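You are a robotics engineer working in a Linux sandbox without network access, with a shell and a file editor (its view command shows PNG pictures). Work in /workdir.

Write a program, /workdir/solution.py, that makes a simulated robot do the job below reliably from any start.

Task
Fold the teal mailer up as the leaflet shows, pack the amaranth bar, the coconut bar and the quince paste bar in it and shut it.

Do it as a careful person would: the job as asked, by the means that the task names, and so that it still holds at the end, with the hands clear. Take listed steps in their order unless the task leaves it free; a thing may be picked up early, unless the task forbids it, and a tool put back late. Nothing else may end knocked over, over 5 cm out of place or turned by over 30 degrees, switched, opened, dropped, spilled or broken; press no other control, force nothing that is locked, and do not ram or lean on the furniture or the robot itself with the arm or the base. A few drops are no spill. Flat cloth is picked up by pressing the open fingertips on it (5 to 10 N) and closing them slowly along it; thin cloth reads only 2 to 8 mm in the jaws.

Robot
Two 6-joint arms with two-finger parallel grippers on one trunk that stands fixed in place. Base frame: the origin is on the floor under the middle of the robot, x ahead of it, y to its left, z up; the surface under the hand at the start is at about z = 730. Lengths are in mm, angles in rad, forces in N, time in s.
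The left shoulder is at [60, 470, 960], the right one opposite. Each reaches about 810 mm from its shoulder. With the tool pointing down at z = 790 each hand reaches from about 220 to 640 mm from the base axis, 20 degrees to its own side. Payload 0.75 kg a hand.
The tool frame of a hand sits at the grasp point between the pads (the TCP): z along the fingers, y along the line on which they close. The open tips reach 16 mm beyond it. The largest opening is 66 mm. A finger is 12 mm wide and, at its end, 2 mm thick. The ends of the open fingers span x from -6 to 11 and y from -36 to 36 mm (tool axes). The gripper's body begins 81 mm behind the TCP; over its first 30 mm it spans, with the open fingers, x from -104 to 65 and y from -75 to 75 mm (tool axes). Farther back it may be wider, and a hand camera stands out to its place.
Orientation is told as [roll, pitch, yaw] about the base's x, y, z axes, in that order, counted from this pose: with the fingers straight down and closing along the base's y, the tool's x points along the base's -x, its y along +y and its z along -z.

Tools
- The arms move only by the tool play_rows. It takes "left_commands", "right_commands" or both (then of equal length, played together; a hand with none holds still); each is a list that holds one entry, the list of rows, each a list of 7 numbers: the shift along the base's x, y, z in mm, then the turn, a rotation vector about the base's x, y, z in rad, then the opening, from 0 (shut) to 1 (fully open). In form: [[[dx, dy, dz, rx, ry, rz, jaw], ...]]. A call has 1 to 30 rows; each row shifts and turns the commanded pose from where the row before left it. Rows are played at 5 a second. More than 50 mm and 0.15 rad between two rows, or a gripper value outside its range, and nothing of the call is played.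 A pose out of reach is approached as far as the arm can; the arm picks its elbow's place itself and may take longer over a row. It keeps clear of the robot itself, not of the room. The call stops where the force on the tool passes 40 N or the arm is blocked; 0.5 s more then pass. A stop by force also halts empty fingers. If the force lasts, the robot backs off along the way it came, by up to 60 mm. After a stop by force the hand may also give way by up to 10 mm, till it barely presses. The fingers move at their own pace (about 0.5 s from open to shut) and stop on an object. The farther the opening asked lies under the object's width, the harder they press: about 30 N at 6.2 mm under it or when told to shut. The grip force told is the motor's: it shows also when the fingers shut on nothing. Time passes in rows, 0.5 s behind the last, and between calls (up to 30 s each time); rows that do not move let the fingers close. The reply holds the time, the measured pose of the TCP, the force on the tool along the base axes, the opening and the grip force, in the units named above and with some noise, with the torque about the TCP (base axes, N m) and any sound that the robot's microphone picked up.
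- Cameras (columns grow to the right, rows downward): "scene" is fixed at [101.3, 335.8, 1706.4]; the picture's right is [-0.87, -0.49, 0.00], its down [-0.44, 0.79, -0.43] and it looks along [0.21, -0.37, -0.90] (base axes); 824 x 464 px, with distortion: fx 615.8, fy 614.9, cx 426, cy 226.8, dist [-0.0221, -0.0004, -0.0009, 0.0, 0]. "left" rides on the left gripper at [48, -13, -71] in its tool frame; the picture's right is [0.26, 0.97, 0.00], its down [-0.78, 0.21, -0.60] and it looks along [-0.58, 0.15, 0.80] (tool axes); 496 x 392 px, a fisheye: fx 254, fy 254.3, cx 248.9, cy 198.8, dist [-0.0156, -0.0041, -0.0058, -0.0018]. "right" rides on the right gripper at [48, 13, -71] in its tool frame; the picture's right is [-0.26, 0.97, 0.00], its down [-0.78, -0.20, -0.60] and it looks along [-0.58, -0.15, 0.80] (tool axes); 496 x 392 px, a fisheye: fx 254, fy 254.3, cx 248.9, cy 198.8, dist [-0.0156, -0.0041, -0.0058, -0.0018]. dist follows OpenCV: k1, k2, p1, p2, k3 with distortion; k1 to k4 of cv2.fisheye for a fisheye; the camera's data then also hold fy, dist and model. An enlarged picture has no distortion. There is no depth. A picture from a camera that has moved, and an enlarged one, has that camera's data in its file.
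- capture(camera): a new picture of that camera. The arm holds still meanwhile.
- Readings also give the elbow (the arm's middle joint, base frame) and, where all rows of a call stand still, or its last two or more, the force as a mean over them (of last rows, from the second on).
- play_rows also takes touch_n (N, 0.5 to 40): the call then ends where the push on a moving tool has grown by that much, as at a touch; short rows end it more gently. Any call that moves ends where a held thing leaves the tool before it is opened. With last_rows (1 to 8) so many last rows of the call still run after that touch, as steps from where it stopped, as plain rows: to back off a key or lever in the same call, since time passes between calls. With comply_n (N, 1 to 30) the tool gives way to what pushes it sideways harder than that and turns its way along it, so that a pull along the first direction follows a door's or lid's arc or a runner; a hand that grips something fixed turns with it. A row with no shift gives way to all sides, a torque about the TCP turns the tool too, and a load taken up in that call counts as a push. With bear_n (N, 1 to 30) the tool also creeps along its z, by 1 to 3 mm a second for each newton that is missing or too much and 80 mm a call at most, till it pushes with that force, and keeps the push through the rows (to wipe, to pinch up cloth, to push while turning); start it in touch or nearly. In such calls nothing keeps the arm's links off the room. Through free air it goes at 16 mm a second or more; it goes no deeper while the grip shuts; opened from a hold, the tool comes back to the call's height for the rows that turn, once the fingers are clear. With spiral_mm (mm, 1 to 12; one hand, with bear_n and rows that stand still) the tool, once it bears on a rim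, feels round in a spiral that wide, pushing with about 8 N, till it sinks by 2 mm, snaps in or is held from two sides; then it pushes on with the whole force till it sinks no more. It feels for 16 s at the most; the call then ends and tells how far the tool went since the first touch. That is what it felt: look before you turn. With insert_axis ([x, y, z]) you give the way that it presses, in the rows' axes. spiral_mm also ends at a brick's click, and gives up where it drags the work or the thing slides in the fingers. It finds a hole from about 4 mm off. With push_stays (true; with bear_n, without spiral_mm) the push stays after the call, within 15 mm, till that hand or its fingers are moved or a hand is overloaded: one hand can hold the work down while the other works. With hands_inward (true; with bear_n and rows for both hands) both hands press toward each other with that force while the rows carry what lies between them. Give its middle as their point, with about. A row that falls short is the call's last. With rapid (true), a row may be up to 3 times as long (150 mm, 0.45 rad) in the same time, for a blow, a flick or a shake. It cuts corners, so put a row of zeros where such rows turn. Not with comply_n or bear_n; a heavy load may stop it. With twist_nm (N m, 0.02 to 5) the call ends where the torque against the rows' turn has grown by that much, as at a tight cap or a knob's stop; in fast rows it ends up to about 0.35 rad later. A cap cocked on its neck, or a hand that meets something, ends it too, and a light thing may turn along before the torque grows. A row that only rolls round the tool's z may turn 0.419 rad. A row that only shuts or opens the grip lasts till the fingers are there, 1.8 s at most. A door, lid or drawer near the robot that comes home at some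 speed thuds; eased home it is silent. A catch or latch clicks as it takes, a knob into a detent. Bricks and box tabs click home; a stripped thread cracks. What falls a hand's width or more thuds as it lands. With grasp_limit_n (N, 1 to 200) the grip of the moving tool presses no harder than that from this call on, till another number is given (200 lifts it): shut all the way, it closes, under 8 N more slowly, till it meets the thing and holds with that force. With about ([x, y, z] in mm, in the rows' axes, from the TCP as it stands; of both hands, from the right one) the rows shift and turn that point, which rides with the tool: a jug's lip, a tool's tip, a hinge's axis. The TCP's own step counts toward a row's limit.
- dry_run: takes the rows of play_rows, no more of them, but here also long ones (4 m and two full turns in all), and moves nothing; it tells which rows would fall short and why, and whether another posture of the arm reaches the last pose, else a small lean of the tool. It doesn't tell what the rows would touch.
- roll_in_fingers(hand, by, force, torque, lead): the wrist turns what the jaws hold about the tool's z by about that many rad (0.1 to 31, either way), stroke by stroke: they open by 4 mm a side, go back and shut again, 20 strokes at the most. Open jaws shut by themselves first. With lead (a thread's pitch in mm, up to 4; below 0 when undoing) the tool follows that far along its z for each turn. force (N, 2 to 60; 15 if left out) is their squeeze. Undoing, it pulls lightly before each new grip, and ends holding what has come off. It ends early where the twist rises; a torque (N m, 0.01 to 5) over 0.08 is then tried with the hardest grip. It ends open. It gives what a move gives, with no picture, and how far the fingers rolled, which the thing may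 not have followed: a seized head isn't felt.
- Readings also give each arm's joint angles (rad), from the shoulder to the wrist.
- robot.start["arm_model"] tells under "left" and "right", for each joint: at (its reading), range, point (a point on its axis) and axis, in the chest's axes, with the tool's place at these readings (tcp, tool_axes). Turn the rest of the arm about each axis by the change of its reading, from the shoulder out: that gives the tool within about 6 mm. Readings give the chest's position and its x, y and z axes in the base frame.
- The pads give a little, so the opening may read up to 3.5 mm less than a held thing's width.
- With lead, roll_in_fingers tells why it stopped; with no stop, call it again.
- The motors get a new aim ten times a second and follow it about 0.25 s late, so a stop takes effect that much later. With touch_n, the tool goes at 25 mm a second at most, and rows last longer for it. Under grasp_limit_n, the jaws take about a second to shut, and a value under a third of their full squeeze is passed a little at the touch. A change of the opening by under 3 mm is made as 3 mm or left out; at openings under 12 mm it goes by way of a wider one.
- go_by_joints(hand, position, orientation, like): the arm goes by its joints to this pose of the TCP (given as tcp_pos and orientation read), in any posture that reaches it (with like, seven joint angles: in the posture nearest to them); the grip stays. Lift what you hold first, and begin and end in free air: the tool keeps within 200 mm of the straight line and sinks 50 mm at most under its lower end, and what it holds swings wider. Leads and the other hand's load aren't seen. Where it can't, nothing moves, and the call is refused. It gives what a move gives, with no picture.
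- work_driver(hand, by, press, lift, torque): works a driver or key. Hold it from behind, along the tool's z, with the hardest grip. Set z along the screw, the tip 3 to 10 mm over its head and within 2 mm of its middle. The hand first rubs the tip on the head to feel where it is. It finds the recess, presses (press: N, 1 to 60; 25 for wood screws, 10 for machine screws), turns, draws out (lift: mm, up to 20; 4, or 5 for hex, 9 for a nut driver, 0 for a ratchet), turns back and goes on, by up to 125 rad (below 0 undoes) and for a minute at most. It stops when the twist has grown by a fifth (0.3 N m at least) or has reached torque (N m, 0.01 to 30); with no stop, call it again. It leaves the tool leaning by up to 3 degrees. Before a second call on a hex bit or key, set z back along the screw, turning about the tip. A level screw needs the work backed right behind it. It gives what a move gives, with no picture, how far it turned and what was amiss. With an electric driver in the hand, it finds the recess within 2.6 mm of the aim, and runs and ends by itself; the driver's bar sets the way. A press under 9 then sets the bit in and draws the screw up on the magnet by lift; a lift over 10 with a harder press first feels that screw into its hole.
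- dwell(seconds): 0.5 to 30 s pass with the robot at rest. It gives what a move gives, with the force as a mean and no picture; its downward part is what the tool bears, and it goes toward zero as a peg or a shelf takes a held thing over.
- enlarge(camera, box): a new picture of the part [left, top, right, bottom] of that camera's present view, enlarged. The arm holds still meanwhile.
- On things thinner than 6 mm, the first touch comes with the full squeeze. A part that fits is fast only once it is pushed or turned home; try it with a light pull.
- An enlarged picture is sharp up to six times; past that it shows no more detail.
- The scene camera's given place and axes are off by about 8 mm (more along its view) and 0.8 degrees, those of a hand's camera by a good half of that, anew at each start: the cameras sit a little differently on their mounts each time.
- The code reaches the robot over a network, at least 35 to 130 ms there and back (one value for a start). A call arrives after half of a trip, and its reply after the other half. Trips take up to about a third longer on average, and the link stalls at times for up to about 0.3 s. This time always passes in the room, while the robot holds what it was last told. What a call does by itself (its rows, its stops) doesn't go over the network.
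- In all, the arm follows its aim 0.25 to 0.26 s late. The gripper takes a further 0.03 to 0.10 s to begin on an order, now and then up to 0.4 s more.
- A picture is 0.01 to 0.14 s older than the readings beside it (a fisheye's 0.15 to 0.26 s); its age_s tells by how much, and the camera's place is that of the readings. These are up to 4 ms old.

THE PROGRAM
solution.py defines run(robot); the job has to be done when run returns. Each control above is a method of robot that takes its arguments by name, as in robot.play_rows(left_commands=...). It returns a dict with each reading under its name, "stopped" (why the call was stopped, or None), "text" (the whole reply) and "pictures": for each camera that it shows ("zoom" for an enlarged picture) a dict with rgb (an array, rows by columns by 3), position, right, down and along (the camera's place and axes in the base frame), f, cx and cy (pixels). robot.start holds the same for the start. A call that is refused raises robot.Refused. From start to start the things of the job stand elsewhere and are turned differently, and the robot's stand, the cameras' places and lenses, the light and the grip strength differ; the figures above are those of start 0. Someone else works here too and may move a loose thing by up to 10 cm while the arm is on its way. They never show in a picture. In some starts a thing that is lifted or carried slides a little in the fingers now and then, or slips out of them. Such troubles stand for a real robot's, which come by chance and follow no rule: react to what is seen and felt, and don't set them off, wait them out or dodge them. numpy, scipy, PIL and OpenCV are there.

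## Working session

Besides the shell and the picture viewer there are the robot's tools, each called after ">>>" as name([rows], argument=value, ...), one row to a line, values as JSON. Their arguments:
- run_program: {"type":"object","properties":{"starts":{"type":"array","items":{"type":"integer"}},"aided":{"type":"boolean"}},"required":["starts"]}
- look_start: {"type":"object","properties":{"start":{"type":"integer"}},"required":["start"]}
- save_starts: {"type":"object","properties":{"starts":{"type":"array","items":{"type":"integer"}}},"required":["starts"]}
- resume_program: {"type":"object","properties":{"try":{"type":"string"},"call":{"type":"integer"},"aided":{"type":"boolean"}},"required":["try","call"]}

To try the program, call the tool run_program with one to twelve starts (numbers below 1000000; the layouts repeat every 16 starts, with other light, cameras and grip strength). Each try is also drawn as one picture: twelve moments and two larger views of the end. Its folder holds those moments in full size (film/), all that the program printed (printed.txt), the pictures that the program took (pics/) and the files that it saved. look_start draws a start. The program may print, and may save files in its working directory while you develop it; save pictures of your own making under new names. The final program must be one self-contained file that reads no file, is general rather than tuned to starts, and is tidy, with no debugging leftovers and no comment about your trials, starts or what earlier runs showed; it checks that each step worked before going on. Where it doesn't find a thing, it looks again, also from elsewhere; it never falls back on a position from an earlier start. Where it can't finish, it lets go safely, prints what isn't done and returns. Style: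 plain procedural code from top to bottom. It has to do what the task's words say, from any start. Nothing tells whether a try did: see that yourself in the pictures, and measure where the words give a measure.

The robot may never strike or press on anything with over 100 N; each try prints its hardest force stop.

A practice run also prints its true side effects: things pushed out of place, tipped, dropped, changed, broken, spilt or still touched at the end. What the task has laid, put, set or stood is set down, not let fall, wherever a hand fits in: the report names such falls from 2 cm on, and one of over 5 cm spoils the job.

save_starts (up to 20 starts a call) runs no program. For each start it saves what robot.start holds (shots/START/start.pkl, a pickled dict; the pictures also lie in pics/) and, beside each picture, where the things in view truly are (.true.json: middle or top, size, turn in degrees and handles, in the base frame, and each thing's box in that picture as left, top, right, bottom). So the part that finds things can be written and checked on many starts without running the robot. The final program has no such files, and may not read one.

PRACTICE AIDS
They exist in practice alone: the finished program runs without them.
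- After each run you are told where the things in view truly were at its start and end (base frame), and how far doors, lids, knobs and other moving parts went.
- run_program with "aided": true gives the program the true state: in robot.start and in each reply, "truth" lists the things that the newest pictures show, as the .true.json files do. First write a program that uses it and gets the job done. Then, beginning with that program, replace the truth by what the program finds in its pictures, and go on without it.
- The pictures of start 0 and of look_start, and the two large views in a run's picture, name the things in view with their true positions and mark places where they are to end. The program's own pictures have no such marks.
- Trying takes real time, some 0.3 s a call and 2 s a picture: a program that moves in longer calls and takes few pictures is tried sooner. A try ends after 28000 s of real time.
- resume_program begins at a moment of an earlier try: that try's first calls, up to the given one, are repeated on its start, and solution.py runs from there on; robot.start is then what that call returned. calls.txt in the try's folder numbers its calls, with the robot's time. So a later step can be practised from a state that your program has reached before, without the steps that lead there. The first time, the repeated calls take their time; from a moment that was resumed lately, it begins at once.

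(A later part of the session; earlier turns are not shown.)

```bash
cd /workdir; ls; ls src dev; ls runs | tail -30; diff -r src /tmp/src_088 | head -80
```

```text
__pycache__
dev
geo.py
pics
runs
shots
show.py
solution.py
src
start0
dev:
b0.py
b1.py
base.py
cal_all.pkl
dry.py
e1.py
e10.py
e2.py
e3.py
e4.py
e5.py
e6.py
e7.py
e8.py
e9.py
ed.py
exp.py
exp1.txt
f1.py
f10.py
f11.py
f12.py
f13.py
f14.py
f15.py
f16.py
f17.py
f18.py
f2.py
f3.py
f4.py
f5.py
f6.py
f7.py
f8.py
f9.py
fin.py
final.py
fitview.py
g1.py
g2.py
g3.py
g4.py
g5.py
g6.py
g7.py
h1.py
h2.py
hand.py
harness.py
head.txt
kin.py
lay.py
lg.sh
lib.py
lib2.py
mk.sh
model.py
mont.py
mot.py
mot2.py
opt.py
p1.py
p10.py
p11.py
p2.py
p3.py
p4.py
p5.py
p6.py
p7.py
p8.py
p9.py
pic.py
pic2.py
pk.py
pk2.py
pl.py
pl2.py
rect.png
rect.py
rect2.py
sec.sh
src_old
sweep.py
t1.py
t10.py
t11.py
t2.py
t3.py
t4.py
t5.py
t6.py
t7.py
t8.py
t9.py
u1.py
u2.py
u3.py
u4.py
v1.py
v2.py
v3.py
w1.py
w2.py
w3.py
w4.py
w5.py

src:
a_geom.py
b_arm.py
c_see.py
d_track.py
e_drag.py
f_fold.py
g_sides.py
h_lid.py
i_bars.py
j_pack.py
k_main.py
083_start210
083_start211
084_start211
085_start211
086_start200
086_start201
086_start202
086_start211
087_start211
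088_start211
089_start212
089_start213
089_start214
089_start215
089_start216
089_start217
089_start218
089_start219
089_start220
089_start221
089_start222
089_start223
090_start201
090_start211
090_start214
090_start218
090_start224
090_start225
090_start226
090_start227
diff -r src/g_sides.py /tmp/src_088/g_sides.py
272,273c272,273
<     The top slopes outward, so the push leans inward. Fingers that still slide down its outside are set farther in."""
<     turn, push = tool(hand, lean, 0, 180), force * box.turn @ own(hand, -.2, 0, -1)
---
>     If they sink below its top, they have slid down its outside and are set farther in."""
>     turn = tool(hand, lean, 0, 180)
280,282c280
<         shot(hand, 'over')  #D
<         play({hand: rows_to(hand, tip, step=6) + rows_to(hand, push=push)})
<         if tip_pose(hand)[0][2] > tip[2] - 4:
---
>         if touch_down(hand, tip, force) > tip[2] - 4:
diff -r src/h_lid.py /tmp/src_088/h_lid.py
70d69
<     shot(LEFT, 'holding', ['left top'])  #D
108c107
<     press_wall(LEFT, 55, 16, [{'lid': lid} for lid in range(-50, 91, 5)])
---
>     press_wall(LEFT, 55, 14, [{'lid': lid} for lid in range(-50, 91, 5)])
```

```bash
cd /workdir; cp runs/089_start212/solution.py solution.py; wc -l src/*.py; cat src/a_geom.py src/b_arm.py
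```

```text
   168 src/a_geom.py
   263 src/b_arm.py
   248 src/c_see.py
   283 src/d_track.py
   105 src/e_drag.py
   204 src/f_fold.py
   291 src/g_sides.py
   141 src/h_lid.py
   128 src/i_bars.py
   321 src/j_pack.py
    74 src/k_main.py
  2226 total
import re
import time
from itertools import chain, product
from types import SimpleNamespace

import cv2
import numpy as np
from scipy.optimize import least_squares
from scipy.spatial.transform import Rotation

LEFT, RIGHT = 'left', 'right'
SIDE = {LEFT: 1, RIGHT: -1}
OTHER = {LEFT: RIGHT, RIGHT: LEFT}
UP = np.array([0., 0., 1.])

world = SimpleNamespace()                       # robot, newest reply, scene camera, who holds what
box = SimpleNamespace()                         # the mailer's place and crease angles
arms = {hand: SimpleNamespace() for hand in SIDE}


class Amiss(Exception):
    """A step has not gone as planned."""


# ---------------------------------------------------------------- geometry

def unit(v):
    return np.asarray(v, float) / np.linalg.norm(v)


def turn_by(vector):
    return cv2.Rodrigues(np.asarray(vector, float))[0]


def turn_of(matrix):
    return Rotation.from_matrix(matrix).as_rotvec()


def about_y(angle):
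    c, s = np.cos(angle), np.sin(angle)
    return np.array([[c, 0, s], [0, 1, 0], [-s, 0, c]])


def about_z(angle):
    c, s = np.cos(angle), np.sin(angle)
    return np.array([[c, -s, 0], [s, c, 0], [0, 0, 1]])


def heading(matrix):
    return np.arctan2(matrix[1, 0], matrix[0, 0])


def inside(polygon, points):
    a, b = polygon[None], np.roll(polygon, -1, 0)[None]
    x, y = points[:, :1], points[:, 1:2]
    cut = a[..., 0] + (b[..., 0] - a[..., 0]) * (y - a[..., 1]) / (b[..., 1] - a[..., 1] + 1e-9)
    return (((a[..., 1] > y) != (b[..., 1] > y)) & (x < cut)).sum(1) % 2 == 1


# ---------------------------------------------------------------- the mailer
# The mailer's frame lies in the middle of its floor: x to the right wall, y to the lid, z up.

HALF_CARD = 1.5


def mailer_panels():
    """Each panel's parent, a point on its crease, the crease's direction and its flat outline."""
    def mirrored(half):
        return half + [(-x, y) for x, y in half[::-1]]

    table = {
        'floor': (None, (0, 0), (0, 0), mirrored([(83.3, -51.5), (83.3, 51.5)])),
        'front': ('floor', (0, -51.5), (-1, 0), mirrored(
            [(1, -99.2), (6, -100.8), (9.4, -104.4), (11.2, -110.1), (80.3, -110.1), (80.3, -51.5)])),
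        'back': ('floor', (0, 51.5), (1, 0), mirrored([(80.3, 51.5), (80.3, 110.6)])),
        'lid': ('back', (0, 110.6), (1, 0), mirrored([(72.6, 110.6), (72.6, 210)])),
        'tuck': ('lid', (0, 210), (1, 0), mirrored(
            [(67.5, 210), (67.5, 241.4), (65.9, 249.3), (61, 256.6), (54.2, 261.2), (45.7, 262.9)]))}
    for hand, side in SIDE.items():
        for name, parent, crease, outline in (
                ('outer', 'floor', 83.3,
                 [(83.3, -51.6), (89, -53), (142.4, -53), (142.4, 53), (89, 53), (83.3, 51.6)]),
                ('top', hand + ' outer', 142.4, [(142.4, -48.7), (149.2, -48.4), (149.2, 48.4), (142.4, 48.7)]),
                ('inner', hand + ' top', 149.2, [(149.2, -48.4), (205.6, -45.5), (205.6, 45.5), (149.2, 48.4)]),
                ('front ear', 'front', 79.9,
                 [(79.9, -108), (101.8, -106.8), (127, -92.4), (127, -59), (122.8, -54.7), (79.9, -54.7)]),
                ('back ear', 'back', 79.9,
                 [(79.9, 54.7), (122.8, 54.7), (127, 59), (127, 92.4), (101.8, 106.8), (79.9, 108)]),
                ('wing', 'lid', 72.1,
                 [(72.1, 113.4), (80, 114.4), (85.8, 116.7), (96.6, 123.6), (105.8, 132.6), (114, 143),
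                  (121.9, 155.6), (121.9, 186), (72.1, 204.2)])):
            table[f'{hand} {name}'] = (parent, (-side * crease, 0), (0, side),
                                       [(-side * x, y) for x, y in outline][::-side])
    return {name: SimpleNamespace(parent=parent, pivot=np.array([*pivot, 0.]), axis=np.array([*axis, 0.]),
                                  outline=np.array(outline, float))
            for name, (parent, pivot, axis, outline) in table.items()}


PANELS = mailer_panels()


def panel_frames(angles):
    """Turn and shift that bring each panel from the flat blank to its folded place."""
    frames = {None: (np.eye(3), np.zeros(3))}
    for name, panel in PANELS.items():
        fold = turn_by(panel.axis * np.radians(angles.get(name, 0)))
        turn, shift = frames[panel.parent]
        frames[name] = (turn @ fold, turn @ (panel.pivot - fold @ panel.pivot) + shift)
    del frames[None]
    return frames


def edge_samples():
    """Points along the rims of both faces of all panels: their panel's number, place and direction."""
    found = []
    for number, panel in enumerate(PANELS.values()):
        steps = np.roll(panel.outline, -1, 0) - panel.outline
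        beyond = panel.outline + steps / 2 + [.8 * unit([y, -x]) for x, y in steps]
        panel.creased = np.any([inside(other.outline, beyond) for other in PANELS.values()], 0)
        for start, step in zip(panel.outline, steps):
            count = int(np.linalg.norm(step) / 4.5)
            found += [(number, *(start + step * (i + .5) / count), face, *unit(step), 0)
                      for i in range(count) for face in (-HALF_CARD, HALF_CARD)]
    found = np.array(found)
    return found[:, 0].astype(int), found[:, 1:4], found[:, 4:7]


EDGE_PANEL, EDGE_POINT, EDGE_ALONG = edge_samples()


def at(x, y, z):
    """A point of the mailer's frame in the base frame."""
    return box.centre + box.turn @ [x, y, z]


def table_height():
    return box.centre[2] - HALF_CARD


def in_box(point):
    return (point - box.centre) @ box.turn


def on_panel(name, point, angles=None):
    """Where a point of the flat blank is now, or would be with some crease angles changed."""
    turn, shift = panel_frames({**box.angles, **(angles or {})})[name]
    return at(*(turn @ np.asarray(point, float) + shift))


def tilt(lean, toward):
    side = np.radians(toward)
    return turn_by(np.radians(lean) * np.array([-np.sin(side), np.cos(side), 0]))


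def leaning(lean, toward, spin):
    """Fingers down, the camera on the side `spin`, the wrist leant to the side `toward` (degrees)."""
    return tilt(lean, toward) @ about_z(np.radians(spin)) @ np.diag([1., -1, -1])


def tool(hand, lean, toward, spin, second_lean=(0, 0)):
    """The same in the mailer's frame, then leant to another side: told for the right hand, mirrored for the left."""
    turn = tilt(*second_lean) @ leaning(lean, toward, spin)
    return box.turn @ (turn if hand == RIGHT else np.diag([-1, 1, 1]) @ turn @ np.diag([1, -1, 1]))


def own(hand, x, y, z=0.):
    """A point told for the right hand's half of the mailer, in this hand's half."""
    return np.array([-SIDE[hand] * x, y, z], float)

# ---------------------------------------------------------------- the arms

DOWN = np.diag([-1., 1., -1.])                  # the tool's axes at orientation zero
TIP = np.array([3.5, 0, 17.3])                  # between the fingers' ends, in the tool frame
OPENING = 66.
LINKS = np.array([(0, 0, 0), (60, 0, 300), (0, 0, 0), (0, 0, 300), (0, 0, 0), (0, 0, 200.)])
STIFFNESS = np.array([240, 265, 227, 60, 80, 20.])              # N m per rad
FRICTION = np.array([3.5, 17.3, 7.8, 4.6, 4.9, 5.8]) * 1e-3     # how far a moving joint trails for it
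SHOULDER_STOP, ELBOW_STRAIGHT = 1.215, .3
# Blocks that enclose parts of a hand with a margin: their opposite corners in the tool frame.
HAND_BODY = [((-36, -92, -200), (36, 92, -62)), ((-128, -45, -200), (78, 45, -60))]
OPEN_FINGERS = [((-32, -62, -90), (32, 62, 0))]
# How far an arm's readings may be off: its six joints, the shoulder's place and the fingertips' place.
ERROR_SPREAD = np.array([.02, .02, .02, .04, .04, .04, 4, 4, 3, 1.5, 1.5, 1.5])


def shoulder(hand):
    return np.array([60., 470 * SIDE[hand], 960])


def forward(hand, joints):
    place, turn = shoulder(hand), np.eye(3)
    for number, (angle, link) in enumerate(zip(joints, LINKS)):
        turn = turn @ (about_y(angle) if number in (1, 2, 4) else about_z(-SIDE[hand] * angle))
        place = place + turn @ link
    return place, turn


def inverse(hand, place, turn, near=None):
    """The joint angles for a pose of the TCP, or None out of reach."""
    side, upper, bend = SIDE[hand], np.hypot(60, 300), np.arctan2(60, 300)
    wrist = place - 200 * turn[:, 2] - shoulder(hand)
    span = np.linalg.norm(wrist)
    if span > upper + 299.5:
        return None
    swing = np.arctan2(wrist[1], wrist[0])
    lift = (np.arctan2(np.hypot(*wrist[:2]), wrist[2]) - bend
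            - np.arccos(np.clip((upper ** 2 + span ** 2 - 300 ** 2) / (2 * upper * span), -1, 1)))
    elbow = np.pi + bend - np.arccos(np.clip((upper ** 2 + 300 ** 2 - span ** 2) / (600 * upper), -1, 1))
    rest = (about_z(swing) @ about_y(lift + elbow)).T @ turn
    postures = [np.array([-side * swing, lift, elbow, -side * np.arctan2(g * rest[1, 2], g * rest[0, 2]),
                          g * np.arccos(np.clip(rest[2, 2], -1, 1)),
                          -side * np.arctan2(g * rest[2, 1], -g * rest[2, 0])]) for g in (1, -1)]
    return postures[0] if near is None else min(postures, key=lambda q: np.abs(q - near)[3:5].sum())


def take_in(reply):
    world.reply = reply
    world.clicks += 'heard: click' in reply['text']


def read_pose(hand):
    reply = world.reply
    return (np.array(reply[hand + '_tcp_pos'], float),
            Rotation.from_euler('xyz', reply[hand + '_orientation']).as_matrix() @ DOWN)


def read_joints(hand):
    told = np.delete(np.array(world.reply[hand + '_joint angles'], float), 2)
    exact = inverse(hand, *read_pose(hand), told)
    return told if exact is None else exact


def tip_at(hand, joints, errors=None):
    """The fingertips' true pose at these readings, given the arm's measured errors."""
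    errors = arms[hand].errors if errors is None else errors
    place, turn = forward(hand, joints + errors[:6])
    return place + errors[6:9] + turn @ (errors[9:] + TIP), turn


def tip_pose(hand, joints=None):
    place, turn = tip_at(hand, read_joints(hand) if joints is None else joints)
    return place + arms[hand].offset, turn


def joints_for(hand, tip, turn, near=None):
    arm = arms[hand]
    joints = inverse(hand, tip - arm.offset - arm.errors[6:9] - turn @ (arm.errors[9:] + TIP), turn, near)
    if joints is None or joints[1] - arm.errors[1] > SHOULDER_STOP or joints[2] - arm.errors[2] < ELBOW_STRAIGHT:
        raise Amiss(f'a place is out of the {hand} arm\'s reach')
    return joints - arm.errors[:6]


def giving(joints, work):
    """How far the soft joints give under the load whose work (N m) at a posture is `work`."""
    return np.array([work(joints + nudge) - work(joints) for nudge in 1e-5 * np.eye(6)]) / 1e-5 / STIFFNESS


def leads(hand, joints):
    """How far the command has to be ahead of each joint, when it rises and when it falls."""
    def weight(q):
        place, turn = forward(hand, q)
        return 3.01 * np.cos(q[1]) - .6 * np.sin(q[1]) + .00525 * place[2] - .606 * turn[2, 2] - .019 * turn[2, 0]

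    sag = giving(joints, weight)
    return sag + np.outer([1, -1], FRICTION + .22 * np.abs(sag)) + arms[hand].extra_leads


def trail(hand):
    """How far the commanded joints are ahead of the read ones."""
    joints = read_joints(hand)
    commanded = inverse(hand, *arms[hand].command, joints)
    return leads(hand, joints).mean(0) if commanded is None else commanded - joints


def anchor(hand):
    """Plan on from where the arm has really got to, without load."""
    arm = arms[hand]
    arm.joints = arm.aim = read_joints(hand)
    arm.travelled, arm.push = np.zeros(6), np.zeros(3)
    rising, falling = leads(hand, arm.joints)
    arm.slack = np.clip((trail(hand) - falling) / (rising - falling), 0, 1)


def rows_between(start, end, jaw):
    """Rows from one commanded pose to another."""
    shift, twist = end[0] - start[0], turn_of(end[1] @ start[1].T)
    count = int(max(np.linalg.norm(shift) / 48, np.linalg.norm(twist) / .145)) + 1
    return [[*map(float, shift / count), *map(float, twist / count), float(jaw)]] * count


def row_to(hand, joints, jaw, push):
    """The rows to one posture: each joint's command is led by its friction, its sag and the push."""
    arm = arms[hand]
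    aim = joints + (giving(joints, lambda q: tip_at(hand, q)[0] @ push / 1000) if push.any() else 0)
    change = aim - arm.aim
    moves = np.abs(change) > .0012
    arm.slack = np.where(moves, change > 0, arm.slack)
    arm.travelled = np.where(moves, change + arm.travelled * (change * arm.travelled > 0), arm.travelled)
    rising, falling = leads(hand, joints)
    start, arm.command = arm.command, forward(hand, aim + falling + arm.slack * (rising - falling))
    arm.aim, arm.joints, arm.jaw, arm.push = np.where(moves, aim, arm.aim), joints, jaw, push
    return rows_between(start, arm.command, jaw)


def rows_to(hand, tip=None, turn=None, jaw=None, push=None, step=10):
    """Rows straight from the planned pose to a new one; what isn't given is kept."""
    arm, rows = arms[hand], []
    (old_tip, old_turn), old_jaw, old_push = tip_pose(hand, arm.joints), arm.jaw, arm.push
    arm.turn = arm.turn if turn is None else turn
    shift = np.zeros(3) if tip is None else tip - old_tip
    twist = turn_of(arm.turn @ old_turn.T)
    opening = 0 if jaw is None else jaw - old_jaw
    load = np.zeros(3) if push is None else push - old_push
    count = int(max(np.linalg.norm(shift) / step, 130 * np.linalg.norm(twist) / step, np.linalg.norm(load) / 4.1)) + 1
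    for part in np.arange(1, count + 1) / count:
        joints = joints_for(hand, old_tip + shift * part, turn_by(twist * part) @ old_turn, arm.joints)
        rows += row_to(hand, joints, np.clip(old_jaw + opening * part, 0, 1), old_push + load * part)
    return rows


def command_outright(hand, joints):
    """Go to these joint angles; after it the commanded pose is known, whatever it was before."""
    arm = arms[hand]
    arm.command = forward(hand, joints)
    take_in(world.robot.go_by_joints(
        hand=hand, position=arm.command[0].tolist(), like=np.insert(joints, 2, 0).tolist(),
        orientation=Rotation.from_matrix(arm.command[1] @ DOWN).as_euler('xyz').tolist()))
    anchor(hand)


def resync(hand):
    """After a stop or another call that has changed the commanded pose by itself."""
    command_outright(hand, read_joints(hand) + leads(hand, read_joints(hand)).mean(0))


def rows_on(hand, left_over):
    """After a stop: rows that lead back to the plan, and on through the rows that are left of it."""
    arm = arms[hand]
    plan, (place, turn) = dict(vars(arm)), arm.command
    for row in left_over[::-1]:
        place, turn = place - row[:3], turn_by(row[3:6]).T @ turn
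    resync(hand)
    rows = rows_between(arm.command, (place, turn), left_over[0][6] if left_over else arm.jaw) + left_over
    vars(arm).update(plan)
    return rows


def play(rows, **options):
    """Play the rows of one hand or both. Card that springs out of loose fingers ends a call, but not the move."""
    length = max(map(len, rows.values()))
    rows = {hand: part + [[0.] * 6 + part[-1][6:]] * (length - len(part)) for hand, part in rows.items()}
    for first in range(0, length, 30):
        take_in(world.robot.play_rows(
            **{hand + '_commands': [part[first:first + 30]] for hand, part in rows.items()}, **options))
        sprung = re.search(r'row (\d+) \((\w+) hand\): the held thing left', world.reply['stopped'] or '')
        if sprung and sprung[2] != world.holder and not world.carried:
            return play({hand: rows_on(hand, rows.get(hand, [])[first + int(sprung[1]):]) for hand in SIDE})
        if world.reply['stopped'] or 'out of reach' in world.reply['text']:
            raise Amiss(f'a move was cut short ({world.reply["stopped"] or "out of reach"})')


def move(hand, *tips, **how):
    play({hand: [row for tip in tips or [None] for row in rows_to(hand, tip, **how)]})


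def set_jaw(hand, jaw, **options):
    """Open or shut the fingers where they are."""
    arms[hand].jaw = jaw
    play({hand: [[0.] * 6 + [float(jaw)]] * 3}, **options)


def learn_leads(hand):
    """After a move through free air: how far each joint has trailed in the direction that it went."""
    arm, behind = arms[hand], trail(hand)
    rising = arm.travelled > 0
    miss = np.clip(behind - np.where(rising, *leads(hand, arm.joints)), -.012, .012) * (np.abs(arm.travelled) > .015)
    arm.extra_leads = arm.extra_leads + miss * np.where([rising, ~rising], .5, .1)
    anchor(hand)


def place_tip(hand, tip, turn=None, jaw=None, tries=2, step=15):
    """Straight through free air, and once more if the tip isn't there."""
    for _ in range(tries):
        anchor(hand)
        move(hand, tip, turn=turn, jaw=jaw, step=step)
        learn_leads(hand)
        if np.linalg.norm(tip_pose(hand)[0] - tip) < 1:
            break


def rows_by_joints(hand, tip, turn, jaw):
    arm = arms[hand]
    anchor(hand)
    start, goal = arm.joints, joints_for(hand, tip, turn)
    count = int(max(np.linalg.norm(tip - tip_pose(hand)[0]) / 40, np.abs(goal - start).max() / .13)) + 1
    arm.turn, jaw = turn, arm.jaw if jaw is None else jaw
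    return [row for i in range(count) for row in row_to(hand, start + (goal - start) * (i + 1) / count, jaw, arm.push)]


def travel(hand, tip, turn, jaw=None):
    """A long way through free air, straight in the joints."""
    travel_both({hand: (tip, turn, jaw)})


def travel_both(goals):
    play({hand: rows_by_joints(hand, *goal) for hand, goal in goals.items()})
    for hand in goals:
        learn_leads(hand)


def touch_down(hand, point, force):
    """Lower the tip onto a level face at this point and press; the height at which it stands."""
    play({hand: rows_to(hand, point, step=6) + rows_to(hand, push=-force * UP)})
    return tip_pose(hand)[0][2]


def lift(hand, height, step=20):
    anchor(hand)
    move(hand, tip_pose(hand)[0] + height * UP, step=step)


def draw_back(hand, length, step=20):
    """Leave along the fingers' own line."""
    anchor(hand)
    tip, turn = tip_pose(hand)
    move(hand, tip - length * turn[:, 2], step=step)


def wait(seconds):
    take_in(world.robot.dwell(seconds=seconds))
```

```bash
cd /workdir; cat src/j_pack.py src/k_main.py
```

```text
def seek_bars(names):
    """Look over the table till these bars are seen; gives the pose and mark of each that is, and maps of bare table."""
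    found, maps = {}, []
    for x, y, lean, side in OUTLOOKS:
        travel(LEFT, np.array([x, y, 990. - lean]), leaning(lean, side, side), 1)
        picture, camera = hand_view(LEFT)
        maps.append(bare_table(picture, camera))
        for name in names:
            pose, mark = bar_in(picture, camera, name, level_of(name))
            if mark > found.get(name, (0, 0))[1]:
                found[name] = pose[:3], mark
        if len(maps) > 1 and all(found.get(name, (0, 0))[1] > 1 for name in names):
            break
    return found, maps


def find_bars():
    """The poses of the bars that lie open on the table, and the cells of bare table."""
    names = [name for name in BARS if name not in [*world.packed, *world.set_on.values()]]
    found, maps = seek_bars(names)
    if not found:
        world.set_on.clear()
        raise Amiss(f'the {" and the ".join(names)} can not be seen')
    bars = {}
    for name in sorted(found, key=lambda name: -found[name][1]):        # of two that overlap, the clearer is on top
        if not any((bar_cells(name, found[name][0], -12) & bar_cells(other, bars[other], -12)).any() for other in bars):
            bars[name] = found[name][0]
    world.bar_points = np.array([(*point, table_height() + (level_of(name) + 1) * BAR_HEIGHT)
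                                 for name, pose in bars.items() for point in GRID[bar_cells(name, pose, 0)][::5]])
    return bars, table_top(maps)


def table_top(maps):
    """The largest bare patch in these maps, with what lies on it."""
    bare = np.nansum(maps, 0) > .6 * np.isfinite(maps).sum(0)
    bare = cv2.morphologyEx(bare.astype(np.uint8), cv2.MORPH_OPEN, np.ones((7, 7), np.uint8))
    labels = cv2.connectedComponents(cv2.morphologyEx(bare, cv2.MORPH_CLOSE, np.ones((3, 3), np.uint8)))[1]
    return labels == np.bincount(labels[labels > 0], minlength=1).argmax()


# ---------------------------------------------------------------- moving the bars

OPEN_BOX = {'front': 86, 'back': 90, 'lid': -42, 'tuck': 85, 'left wing': 95, 'right wing': 95,
            **latched(LEFT), **latched(RIGHT), **{name: 90 for name in PANELS if 'ear' in name}}
OPEN_BOX_POINTS = edge_points(OPEN_BOX)[0][::5] @ about_z(FACING).T + [*PACK_PLACE[:2], TABLE]
LEVEL_LEANS = (22, 32, 40)                      # how far the hand may lean to pack the first, second and third bar
PLATFORM_POINTS = np.array([(x, y, 833) for x in (130, 168) for y in range(-300, 401, 25)], float)
# Ways to take a bar, the plainest first: the hand's lean along it, its lean beside it, and how far it is askew.
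GRIPS = sorted(product(range(0, 41, 8), range(-10, 11, 5), (0, 12, -12, 24, -24)),
               key=lambda grip: np.abs(grip) @ (1, 3, 2.5))
SETTING_MISSES = list(product((-10, 10), (-10, 10), (-.1, .1)))         # of a bar's x, y and yaw
CARRY_HEIGHT = 79.                              # of the fingertips, for a bar to pass over the box's wall
GRIP_HEIGHT = 2.5                               # of the fingertips' lowest corner over a bar's underside


def work_zone():
    """The cells that the blank will cover on its way, and the fingers beside its left edge."""
    stations = [(*box.centre[:2], FACING - off_place(TUCK_PLACE)[1]), TUCK_PLACE, FRONT_PLACE, EAR_PLACE]
    poses = np.vstack([np.linspace(start, end, 16) for start, end in zip(stations, stations[1:])])
    blanks = [pose[:2] + panel.outline @ about_z(pose[2])[:2, :2].T for pose in poses for panel in PANELS.values()]
    return cells_under(blanks + [rectangle(SIDE_PLACES[LEFT] + (-35, 222, 0), (40, 40))])


def bar_turn(pose, lean, side_lean=0):
    """The hand across a bar, leant along it and beside it towards the shoulder."""
    home = np.degrees(np.arctan2(*(shoulder(LEFT)[:2] - pose[:2])[::-1]))
    along, across = (home + (np.degrees(pose[2]) + turn - home + 90) % 180 - 90 for turn in (0, 90))
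    return tilt(side_lean, across) @ leaning(lean, along, along)


def grip_point(place, turn, level):
    """Where the fingertips are when they hold a bar whose middle is over this place."""
    foot = np.array([*place[:2], table_height() + level * BAR_HEIGHT + GRIP_HEIGHT])
    return foot + turn[:, 2] * [4, 4, 0] - toe(turn, .55) * UP


def can_take(pose, turn, obstacles, level=0):
    tip = grip_point(pose, turn, level)
    return (in_easy_reach(LEFT, tip, turn) and in_easy_reach(LEFT, tip - 90 * turn[:, 2], turn)
            and is_clear(HAND_BODY + OPEN_FINGERS, tip, turn, np.vstack([obstacles, PLATFORM_POINTS])))


def packing_lean(pose):
    """The least lean at which a bar can be taken beside the open box and set down in it."""
    return next((lean for lean in range(14, 41, 2) if can_take(pose, bar_turn(pose, lean), OPEN_BOX_POINTS)), 99)


def free_places(name, bars, table, zone, limit, nearest=False):
    """Goals outside the zone from which a bar can be packed with at most this lean, the snuggest or nearest first."""
    size, places = BARS[name].size, []
    staying = [other for other in bars if other != name or name in world.set_on]
    barred = (zone | ~(table | bar_cells(name, bars[name], 24)) | (GRID[..., 0] < PLATFORM)
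              | cells_under([rectangle(bars[other], BARS[other].size + (8, 30)) for other in staying]))
    for yaw in np.radians(np.arange(0, 180, 15)):
        free = summed(barred, footprint(size + 26, yaw)) < 1
        worth = (-np.linalg.norm(GRID - bars[name][:2], axis=2) if nearest
                 else summed(barred, footprint(size + 50, yaw)))
        places += [(worth[cell], *GRID[cell], yaw) for cell in zip(*np.nonzero(free))
                   if np.linalg.norm(GRID[cell] - shoulder(LEFT)[:2]) < 670]
    for _, *pose in sorted(places, reverse=True)[:1500]:
        if packing_lean(np.array(pose)) <= limit:
            yield np.array(pose), None


def carrying_turns(name, pose, goal, level):
    """The least leant turns with which the hand can take a bar and set it down at the goal, or None.

    A bar that is taken askew lines up with the fingers about half way."""
    obstacles = edge_points(box.angles)[0][::5] @ box.turn.T + box.centre
    for lean, side_lean, skew in GRIPS:
        askew = pose + (0, 0, np.radians(skew))
        turn = bar_turn(askew, lean, side_lean)
        if can_take(pose, turn, obstacles, level_of(name)):
            turned = about_z(heading(bar_turn(goal, 0)) - heading(bar_turn(askew, 0)) + np.radians(skew) / 2) @ turn
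            if can_take(goal, turned, obstacles, level):
                return turn, turned
    return None


def refit_bar(picture, camera, name, pose):
    """Fit a bar's outline from the pose that it was last seen in; that still shows where glare washes out its hues."""
    return fit_bar(picture, camera, bar_colour(picture, name), BARS[name].size, pose)


def sight_bar(name, pose, turn):
    """Look at a bar from where the hand will come down on it; gives its exact pose and how many bars high it lies."""
    level = level_of(name)
    for distance in (90, 60, 130):
        travel(LEFT, grip_point(pose, turn, level) - distance * turn[:, 2], turn, 1)
        arms[LEFT].offset = np.zeros(3)
        picture, camera = hand_view(LEFT)
        seen, mark = bar_in(picture, camera, name, level)
        saw_bar(name, seen, mark)  #D
        if not mark:
            seen, mark = refit_bar(picture, camera, name, np.append(pose, level * BAR_HEIGHT))
            saw_bar(name, seen, mark)  #D
        if mark > .7 and np.linalg.norm(seen[:2] - pose[:2]) < 25 and abs(np.sin(seen[2] - pose[2])) < .3:
            break
    else:
        raise Amiss(f'the {name} is no longer where it was seen')
    if abs(seen[3] - level * BAR_HEIGHT) > .55 * BAR_HEIGHT:
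        level = max(round(seen[3] / BAR_HEIGHT), 0)
        world.set_on.pop(name, None)
    arms[LEFT].offset = np.clip(level * BAR_HEIGHT - seen[3], -5, 5) * UP
    return np.array([*seen[:2], pose[2] + np.arctan(np.tan(seen[2] - pose[2]))]), level


def room_beside(name, bars):
    """How much room the other bars leave for a finger on either side of this one's middle."""
    cells = cells_under([rectangle(bars[other], BARS[other].size) for other in bars
                         if other != name and level_of(other) >= level_of(name)])
    along, across = np.abs((GRID[cells] - bars[name][:2]) @ about_z(bars[name][2])[:2, :2]).T
    return across[along < 24].min(initial=99) - BARS[name].size[1] / 2


def reach_round_bar(name, pose, level, tip, turn, gap):
    """Bring the open fingers down on both sides of a bar, if a last look shows it still there."""
    size = BARS[name].size
    place_tip(LEFT, tip - 30 * turn[:, 2], turn, (size[1] + 2 * gap) / OPENING, tries=1)
    fitting = refit_bar(*hand_view(LEFT), name, np.append(pose, level * BAR_HEIGHT))[1]
    note(stamp(), '  close look', name[:3], round(fitting, 2), 'gap', round(gap))  #D
    if fitting < .55:
        raise Amiss(f'the {name} has been moved')
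    place_tip(LEFT, tip + 4 * UP, tries=1)
    note(stamp(), '  beside', np.round(tip_pose(LEFT)[0] - tip))  #D
    if tip_pose(LEFT)[0][2] > tip[2] + 11:
        raise Amiss(f'the fingers do not get down beside the {name}')
    set_jaw(LEFT, (size[1] + 2 * min(gap, 6)) / OPENING)        # leant sideways, a wide open finger meets the table
    place_tip(LEFT, tip)


def take_bar(name, bars, turn):
    """Grip a bar by its long sides; gives how many bar heights higher than usual that is.

    On a stack the fingers keep well above the bar under it, but go lower each time that they miss."""
    seen, level = sight_bar(name, bars[name], turn)
    turn, higher = about_z(seen[2] - bars[name][2]) @ turn, max(.28 - .4 * world.misses, -1) if level else 0
    tip = grip_point(seen, turn, level + higher)
    reach_round_bar(name, seen, level, tip, turn, np.clip(room_beside(name, bars) - 8, 5, 13))
    world.carried, world.last_taken, world.taken_at = name, name, (tip, turn)
    set_jaw(LEFT, 0, grasp_limit_n=BARS[name].grip)
    if world.reply['left_width'] > BARS[name].size[1] + 2:      # a finger that drags on the table stalls
        note('STALLED', world.reply['left_width'])  #D
        lift(LEFT, 3)
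        set_jaw(LEFT, 0)
    bar_shot(name, 'gripped')  #D
    world.misses = 0 if holds_bar() else world.misses + 1
    check_load()
    world.set_on.pop(name, None)
    return max(higher, 0)


def holds_bar():
    return world.reply['left_gripper_force'] > 1.2 and world.reply['left_width'] > BARS[world.carried].size[1] - 10


def check_load():
    if not holds_bar():
        raise Amiss(f'the {world.carried} is not in the fingers')


def let_go_bar():
    set_jaw(LEFT, (BARS[world.carried].size[1] + 8) / OPENING)
    world.carried = None


def set_down(tip):
    """Lower the carried bar till it stands, open the fingers a little and leave straight upward."""
    place_tip(LEFT, tip + 7 * UP, tries=1, step=10)
    check_load()
    touch_down(LEFT, tip + UP, .5)
    bar_shot(world.carried, 'down')  #D
    name = world.carried  #D
    let_go_bar()
    lift(LEFT, table_height() + 92 - tip[2], 12)
    bar_shot(name, 'left')  #D


def move_bar(name, bars, goals):
    """Carry a bar to the first goal that can be reached: a pose, and the bar that lies there or None."""
    for goal, under in goals:
        level = level_of(under) + 1 if under else 0
        turns = carrying_turns(name, bars[name], goal, level)
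        if turns:
            break
    else:
        raise Amiss(f'there is no handy place for the {name}')
    if under:
        goal, below = sight_bar(under, goal, turns[1])
        level = below + 1
    higher = take_bar(name, bars, turns[0])
    tip, height = grip_point(goal, turns[1], level + higher), 16 + BAR_HEIGHT * (1 + max(map(level_of, BARS)))
    lift(LEFT, height, 12)
    move(LEFT, tip + (height - level * BAR_HEIGHT) * UP, turn=turns[1], step=16)
    set_down(tip)
    if under:
        world.set_on[name] = under


def stands_out(name, under):
    """Whether a bar's ends can be told by their colour from a bar under it."""
    return not BARS[name].hues[0] < BARS[under].end_hue < BARS[name].hues[1]


def clear_work_zone():
    """Set the bars that are in the blank's way aside: on the table where there is room, else on another bar."""
    zone = work_zone()
    for _ in range(2 * len(BARS)):
        bars, table = find_bars()
        in_way = [name for name in bars if (zone & bar_cells(name, bars[name], 10)).any()]
        if not in_way:
            return stand_aside(LEFT)
        name = max(in_way, key=lambda name: (room_beside(name, bars) >= 12, bars[name][0]))
        stacks = [(bars[other], other) for other in bars if other not in in_way and stands_out(name, other)]
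        move_bar(name, bars, chain(free_places(name, bars, table, zone, LEVEL_LEANS[0]), stacks,
                                   free_places(name, bars, table, zone, LEVEL_LEANS[-1])))
    raise Amiss('bars are still in the way')


def take_next_bar(limit):
    """Take the bar that lies handiest; if it needs more lean than this, first bring it nearer.

    Gives the hand's lean and how much higher than usual it grips."""
    for _ in range(3):
        bars, table = find_bars()
        name = min(bars, key=lambda name: (room_beside(name, bars) < 12, packing_lean(bars[name])))
        lean = packing_lean(bars[name])
        if lean <= limit:
            return lean, take_bar(name, bars, bar_turn(bars[name], lean))
        zone = cells_under([rectangle(np.append(box.centre[:2], 0), (420, 260))])
        move_bar(name, bars, (goal for goal in free_places(name, bars, table, zone, 18, nearest=True)
                              if all(packing_lean(goal[0] + miss) <= limit for miss in SETTING_MISSES)))
    raise Amiss('no bar lies handy')


def is_in_box(pose):
    return (np.abs(in_box(np.append(pose[:2], 0))[:2]) < (50, 40)).all()


def look_into_box():
    """Measure the open box from over it; if the bar last taken is seen to lie on top in it, it counts as packed."""
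    travel(LEFT, at(-30, -22, 105), tool(LEFT, 18, 0, 0), 1)
    picture = look(LEFT)

    def mark_in_box(name, level):
        pose, mark = bar_in(picture, hand_camera(LEFT), name, level)
        saw_bar(name, pose, mark)  #D
        return mark if mark and is_in_box(pose) else 0

    name, level = world.last_taken, len(world.packed)
    if (name and name not in world.packed
            and mark_in_box(name, level) > (level and mark_in_box(world.packed[-1], level - 1))):
        world.packed.append(name)


def pack_bar(level):
    """Set one more bar in the middle of the box, on the `level` bars that are there."""
    beside_box = at(-150, -22, 120), tool(LEFT, 18, 0, 0), 1
    travel(LEFT, *beside_box)
    look_into_box()
    offset = arms[LEFT].offset
    travel(LEFT, *beside_box)
    if len(world.packed) > level:
        return
    lean, higher = take_next_bar(LEVEL_LEANS[level])
    name, turn, arms[LEFT].offset = world.carried, tool(LEFT, lean, 0, 0), offset
    lift(LEFT, table_height() + CARRY_HEIGHT - tip_pose(LEFT)[0][2], 14)
    along = .4 * lean                           # the more the hand leans, the farther it keeps from the left wing
    move(LEFT, at(-150, -22, CARRY_HEIGHT), at(along - 5, -18, CARRY_HEIGHT), turn=turn, step=16)
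    tip = grip_point(at(along, -2, 0), turn, level + higher) + 2 * HALF_CARD * UP
    place_tip(LEFT, np.array([*tip[:2], box.centre[2] + 66]), tries=1)
    set_down(tip)
    look_into_box()
    travel(LEFT, *beside_box)
    if name not in world.packed:
        note('NOT SEEN IN BOX')  #D
        if any(mark > 1 and not is_in_box(pose) for pose, mark in seek_bars([name])[0].values()):
            raise Amiss(f'the {name} is not in the box')
        world.packed.append(name)


# ---------------------------------------------------------------- the job

STEPS = [('find the mailer', survey),
         ('make room on the table', clear_work_zone),
         ('crease the tuck flap', crease_tuck),
         ('lift the lid off the table', lift_back),
         ('raise the front', raise_front),
         ('raise the back', raise_back),
         ('fold the right back ear', fold_ear, RIGHT, 'back'),
         ('fold the right front ear', fold_ear, RIGHT, 'front'),
         ('fold the left back ear', fold_ear, LEFT, 'back'),
         ('fold the left front ear', fold_ear, LEFT, 'front'),
         ('set the back upright', straighten_back, LEFT),
         ('raise the left side', raise_side, LEFT),
         ('roll the left side over', roll_side, LEFT),
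         ('lean the lid clear of the right side', lean_lid),
         ('raise the right side', raise_side, RIGHT),
         ('roll the right side over', roll_side, RIGHT),
         ('fold the right wing', fold_wing, RIGHT),
         ('fold the left wing', fold_wing, LEFT),
         ('open the lid wide', open_lid),
         ('pack the first bar', pack_bar, 0),
         ('pack the second bar', pack_bar, 1),
         ('pack the third bar', pack_bar, 2),
         ('shut the lid', shut_lid)]


def clear_hands():
    """Let go of everything, a bar where it was taken, and bring both hands out of the way."""
    for hand in SIDE:
        resync(hand)
        arms[hand].turn = tip_pose(hand)[1]
    if world.carried and holds_bar():
        tip, turn = world.taken_at
        move(LEFT, np.array([*tip_pose(LEFT)[0][:2], table_height() + CARRY_HEIGHT]))
        move(LEFT, np.array([*tip[:2], table_height() + CARRY_HEIGHT]), turn=turn, step=16)
        set_down(tip)
    elif world.carried:
        let_go_bar()
    for hand in sorted(SIDE, key=lambda hand: hand == world.holder):
        if 1 < world.reply[hand + '_width'] < 36:
            set_jaw(hand, (world.reply[hand + '_width'] + 22) / OPENING)
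        if tip_pose(hand)[0][2] < table_height() + 150:
            draw_back(hand, 100)
        if np.linalg.norm(in_box(tip_pose(hand)[0])[:2]) < 200 and box.angles.get('back', 0) > 45:
            stand_by(hand)
    world.holder = None
    stand_aside()


def attempt(goal, step, *details):
    """Do a step; if something is amiss, clear the hands, find the mailer anew and try again."""
    for again in range(5):
        try:
            if again:
                clear_hands()
                find_again(130, 30, unsure_creases())
            step(*details)
            return True
        except (Amiss, world.robot.Refused) as trouble:
            print(f'{goal}: {trouble}')
            amiss(goal, trouble)  #D
    return False


def run(robot):
    begin(robot)
    for done, step in enumerate(STEPS):
        if not attempt(*step):
            attempt('let go', clear_hands)
            print('Not done:', '; '.join(goal for goal, *_ in STEPS[done:]))
            return
```

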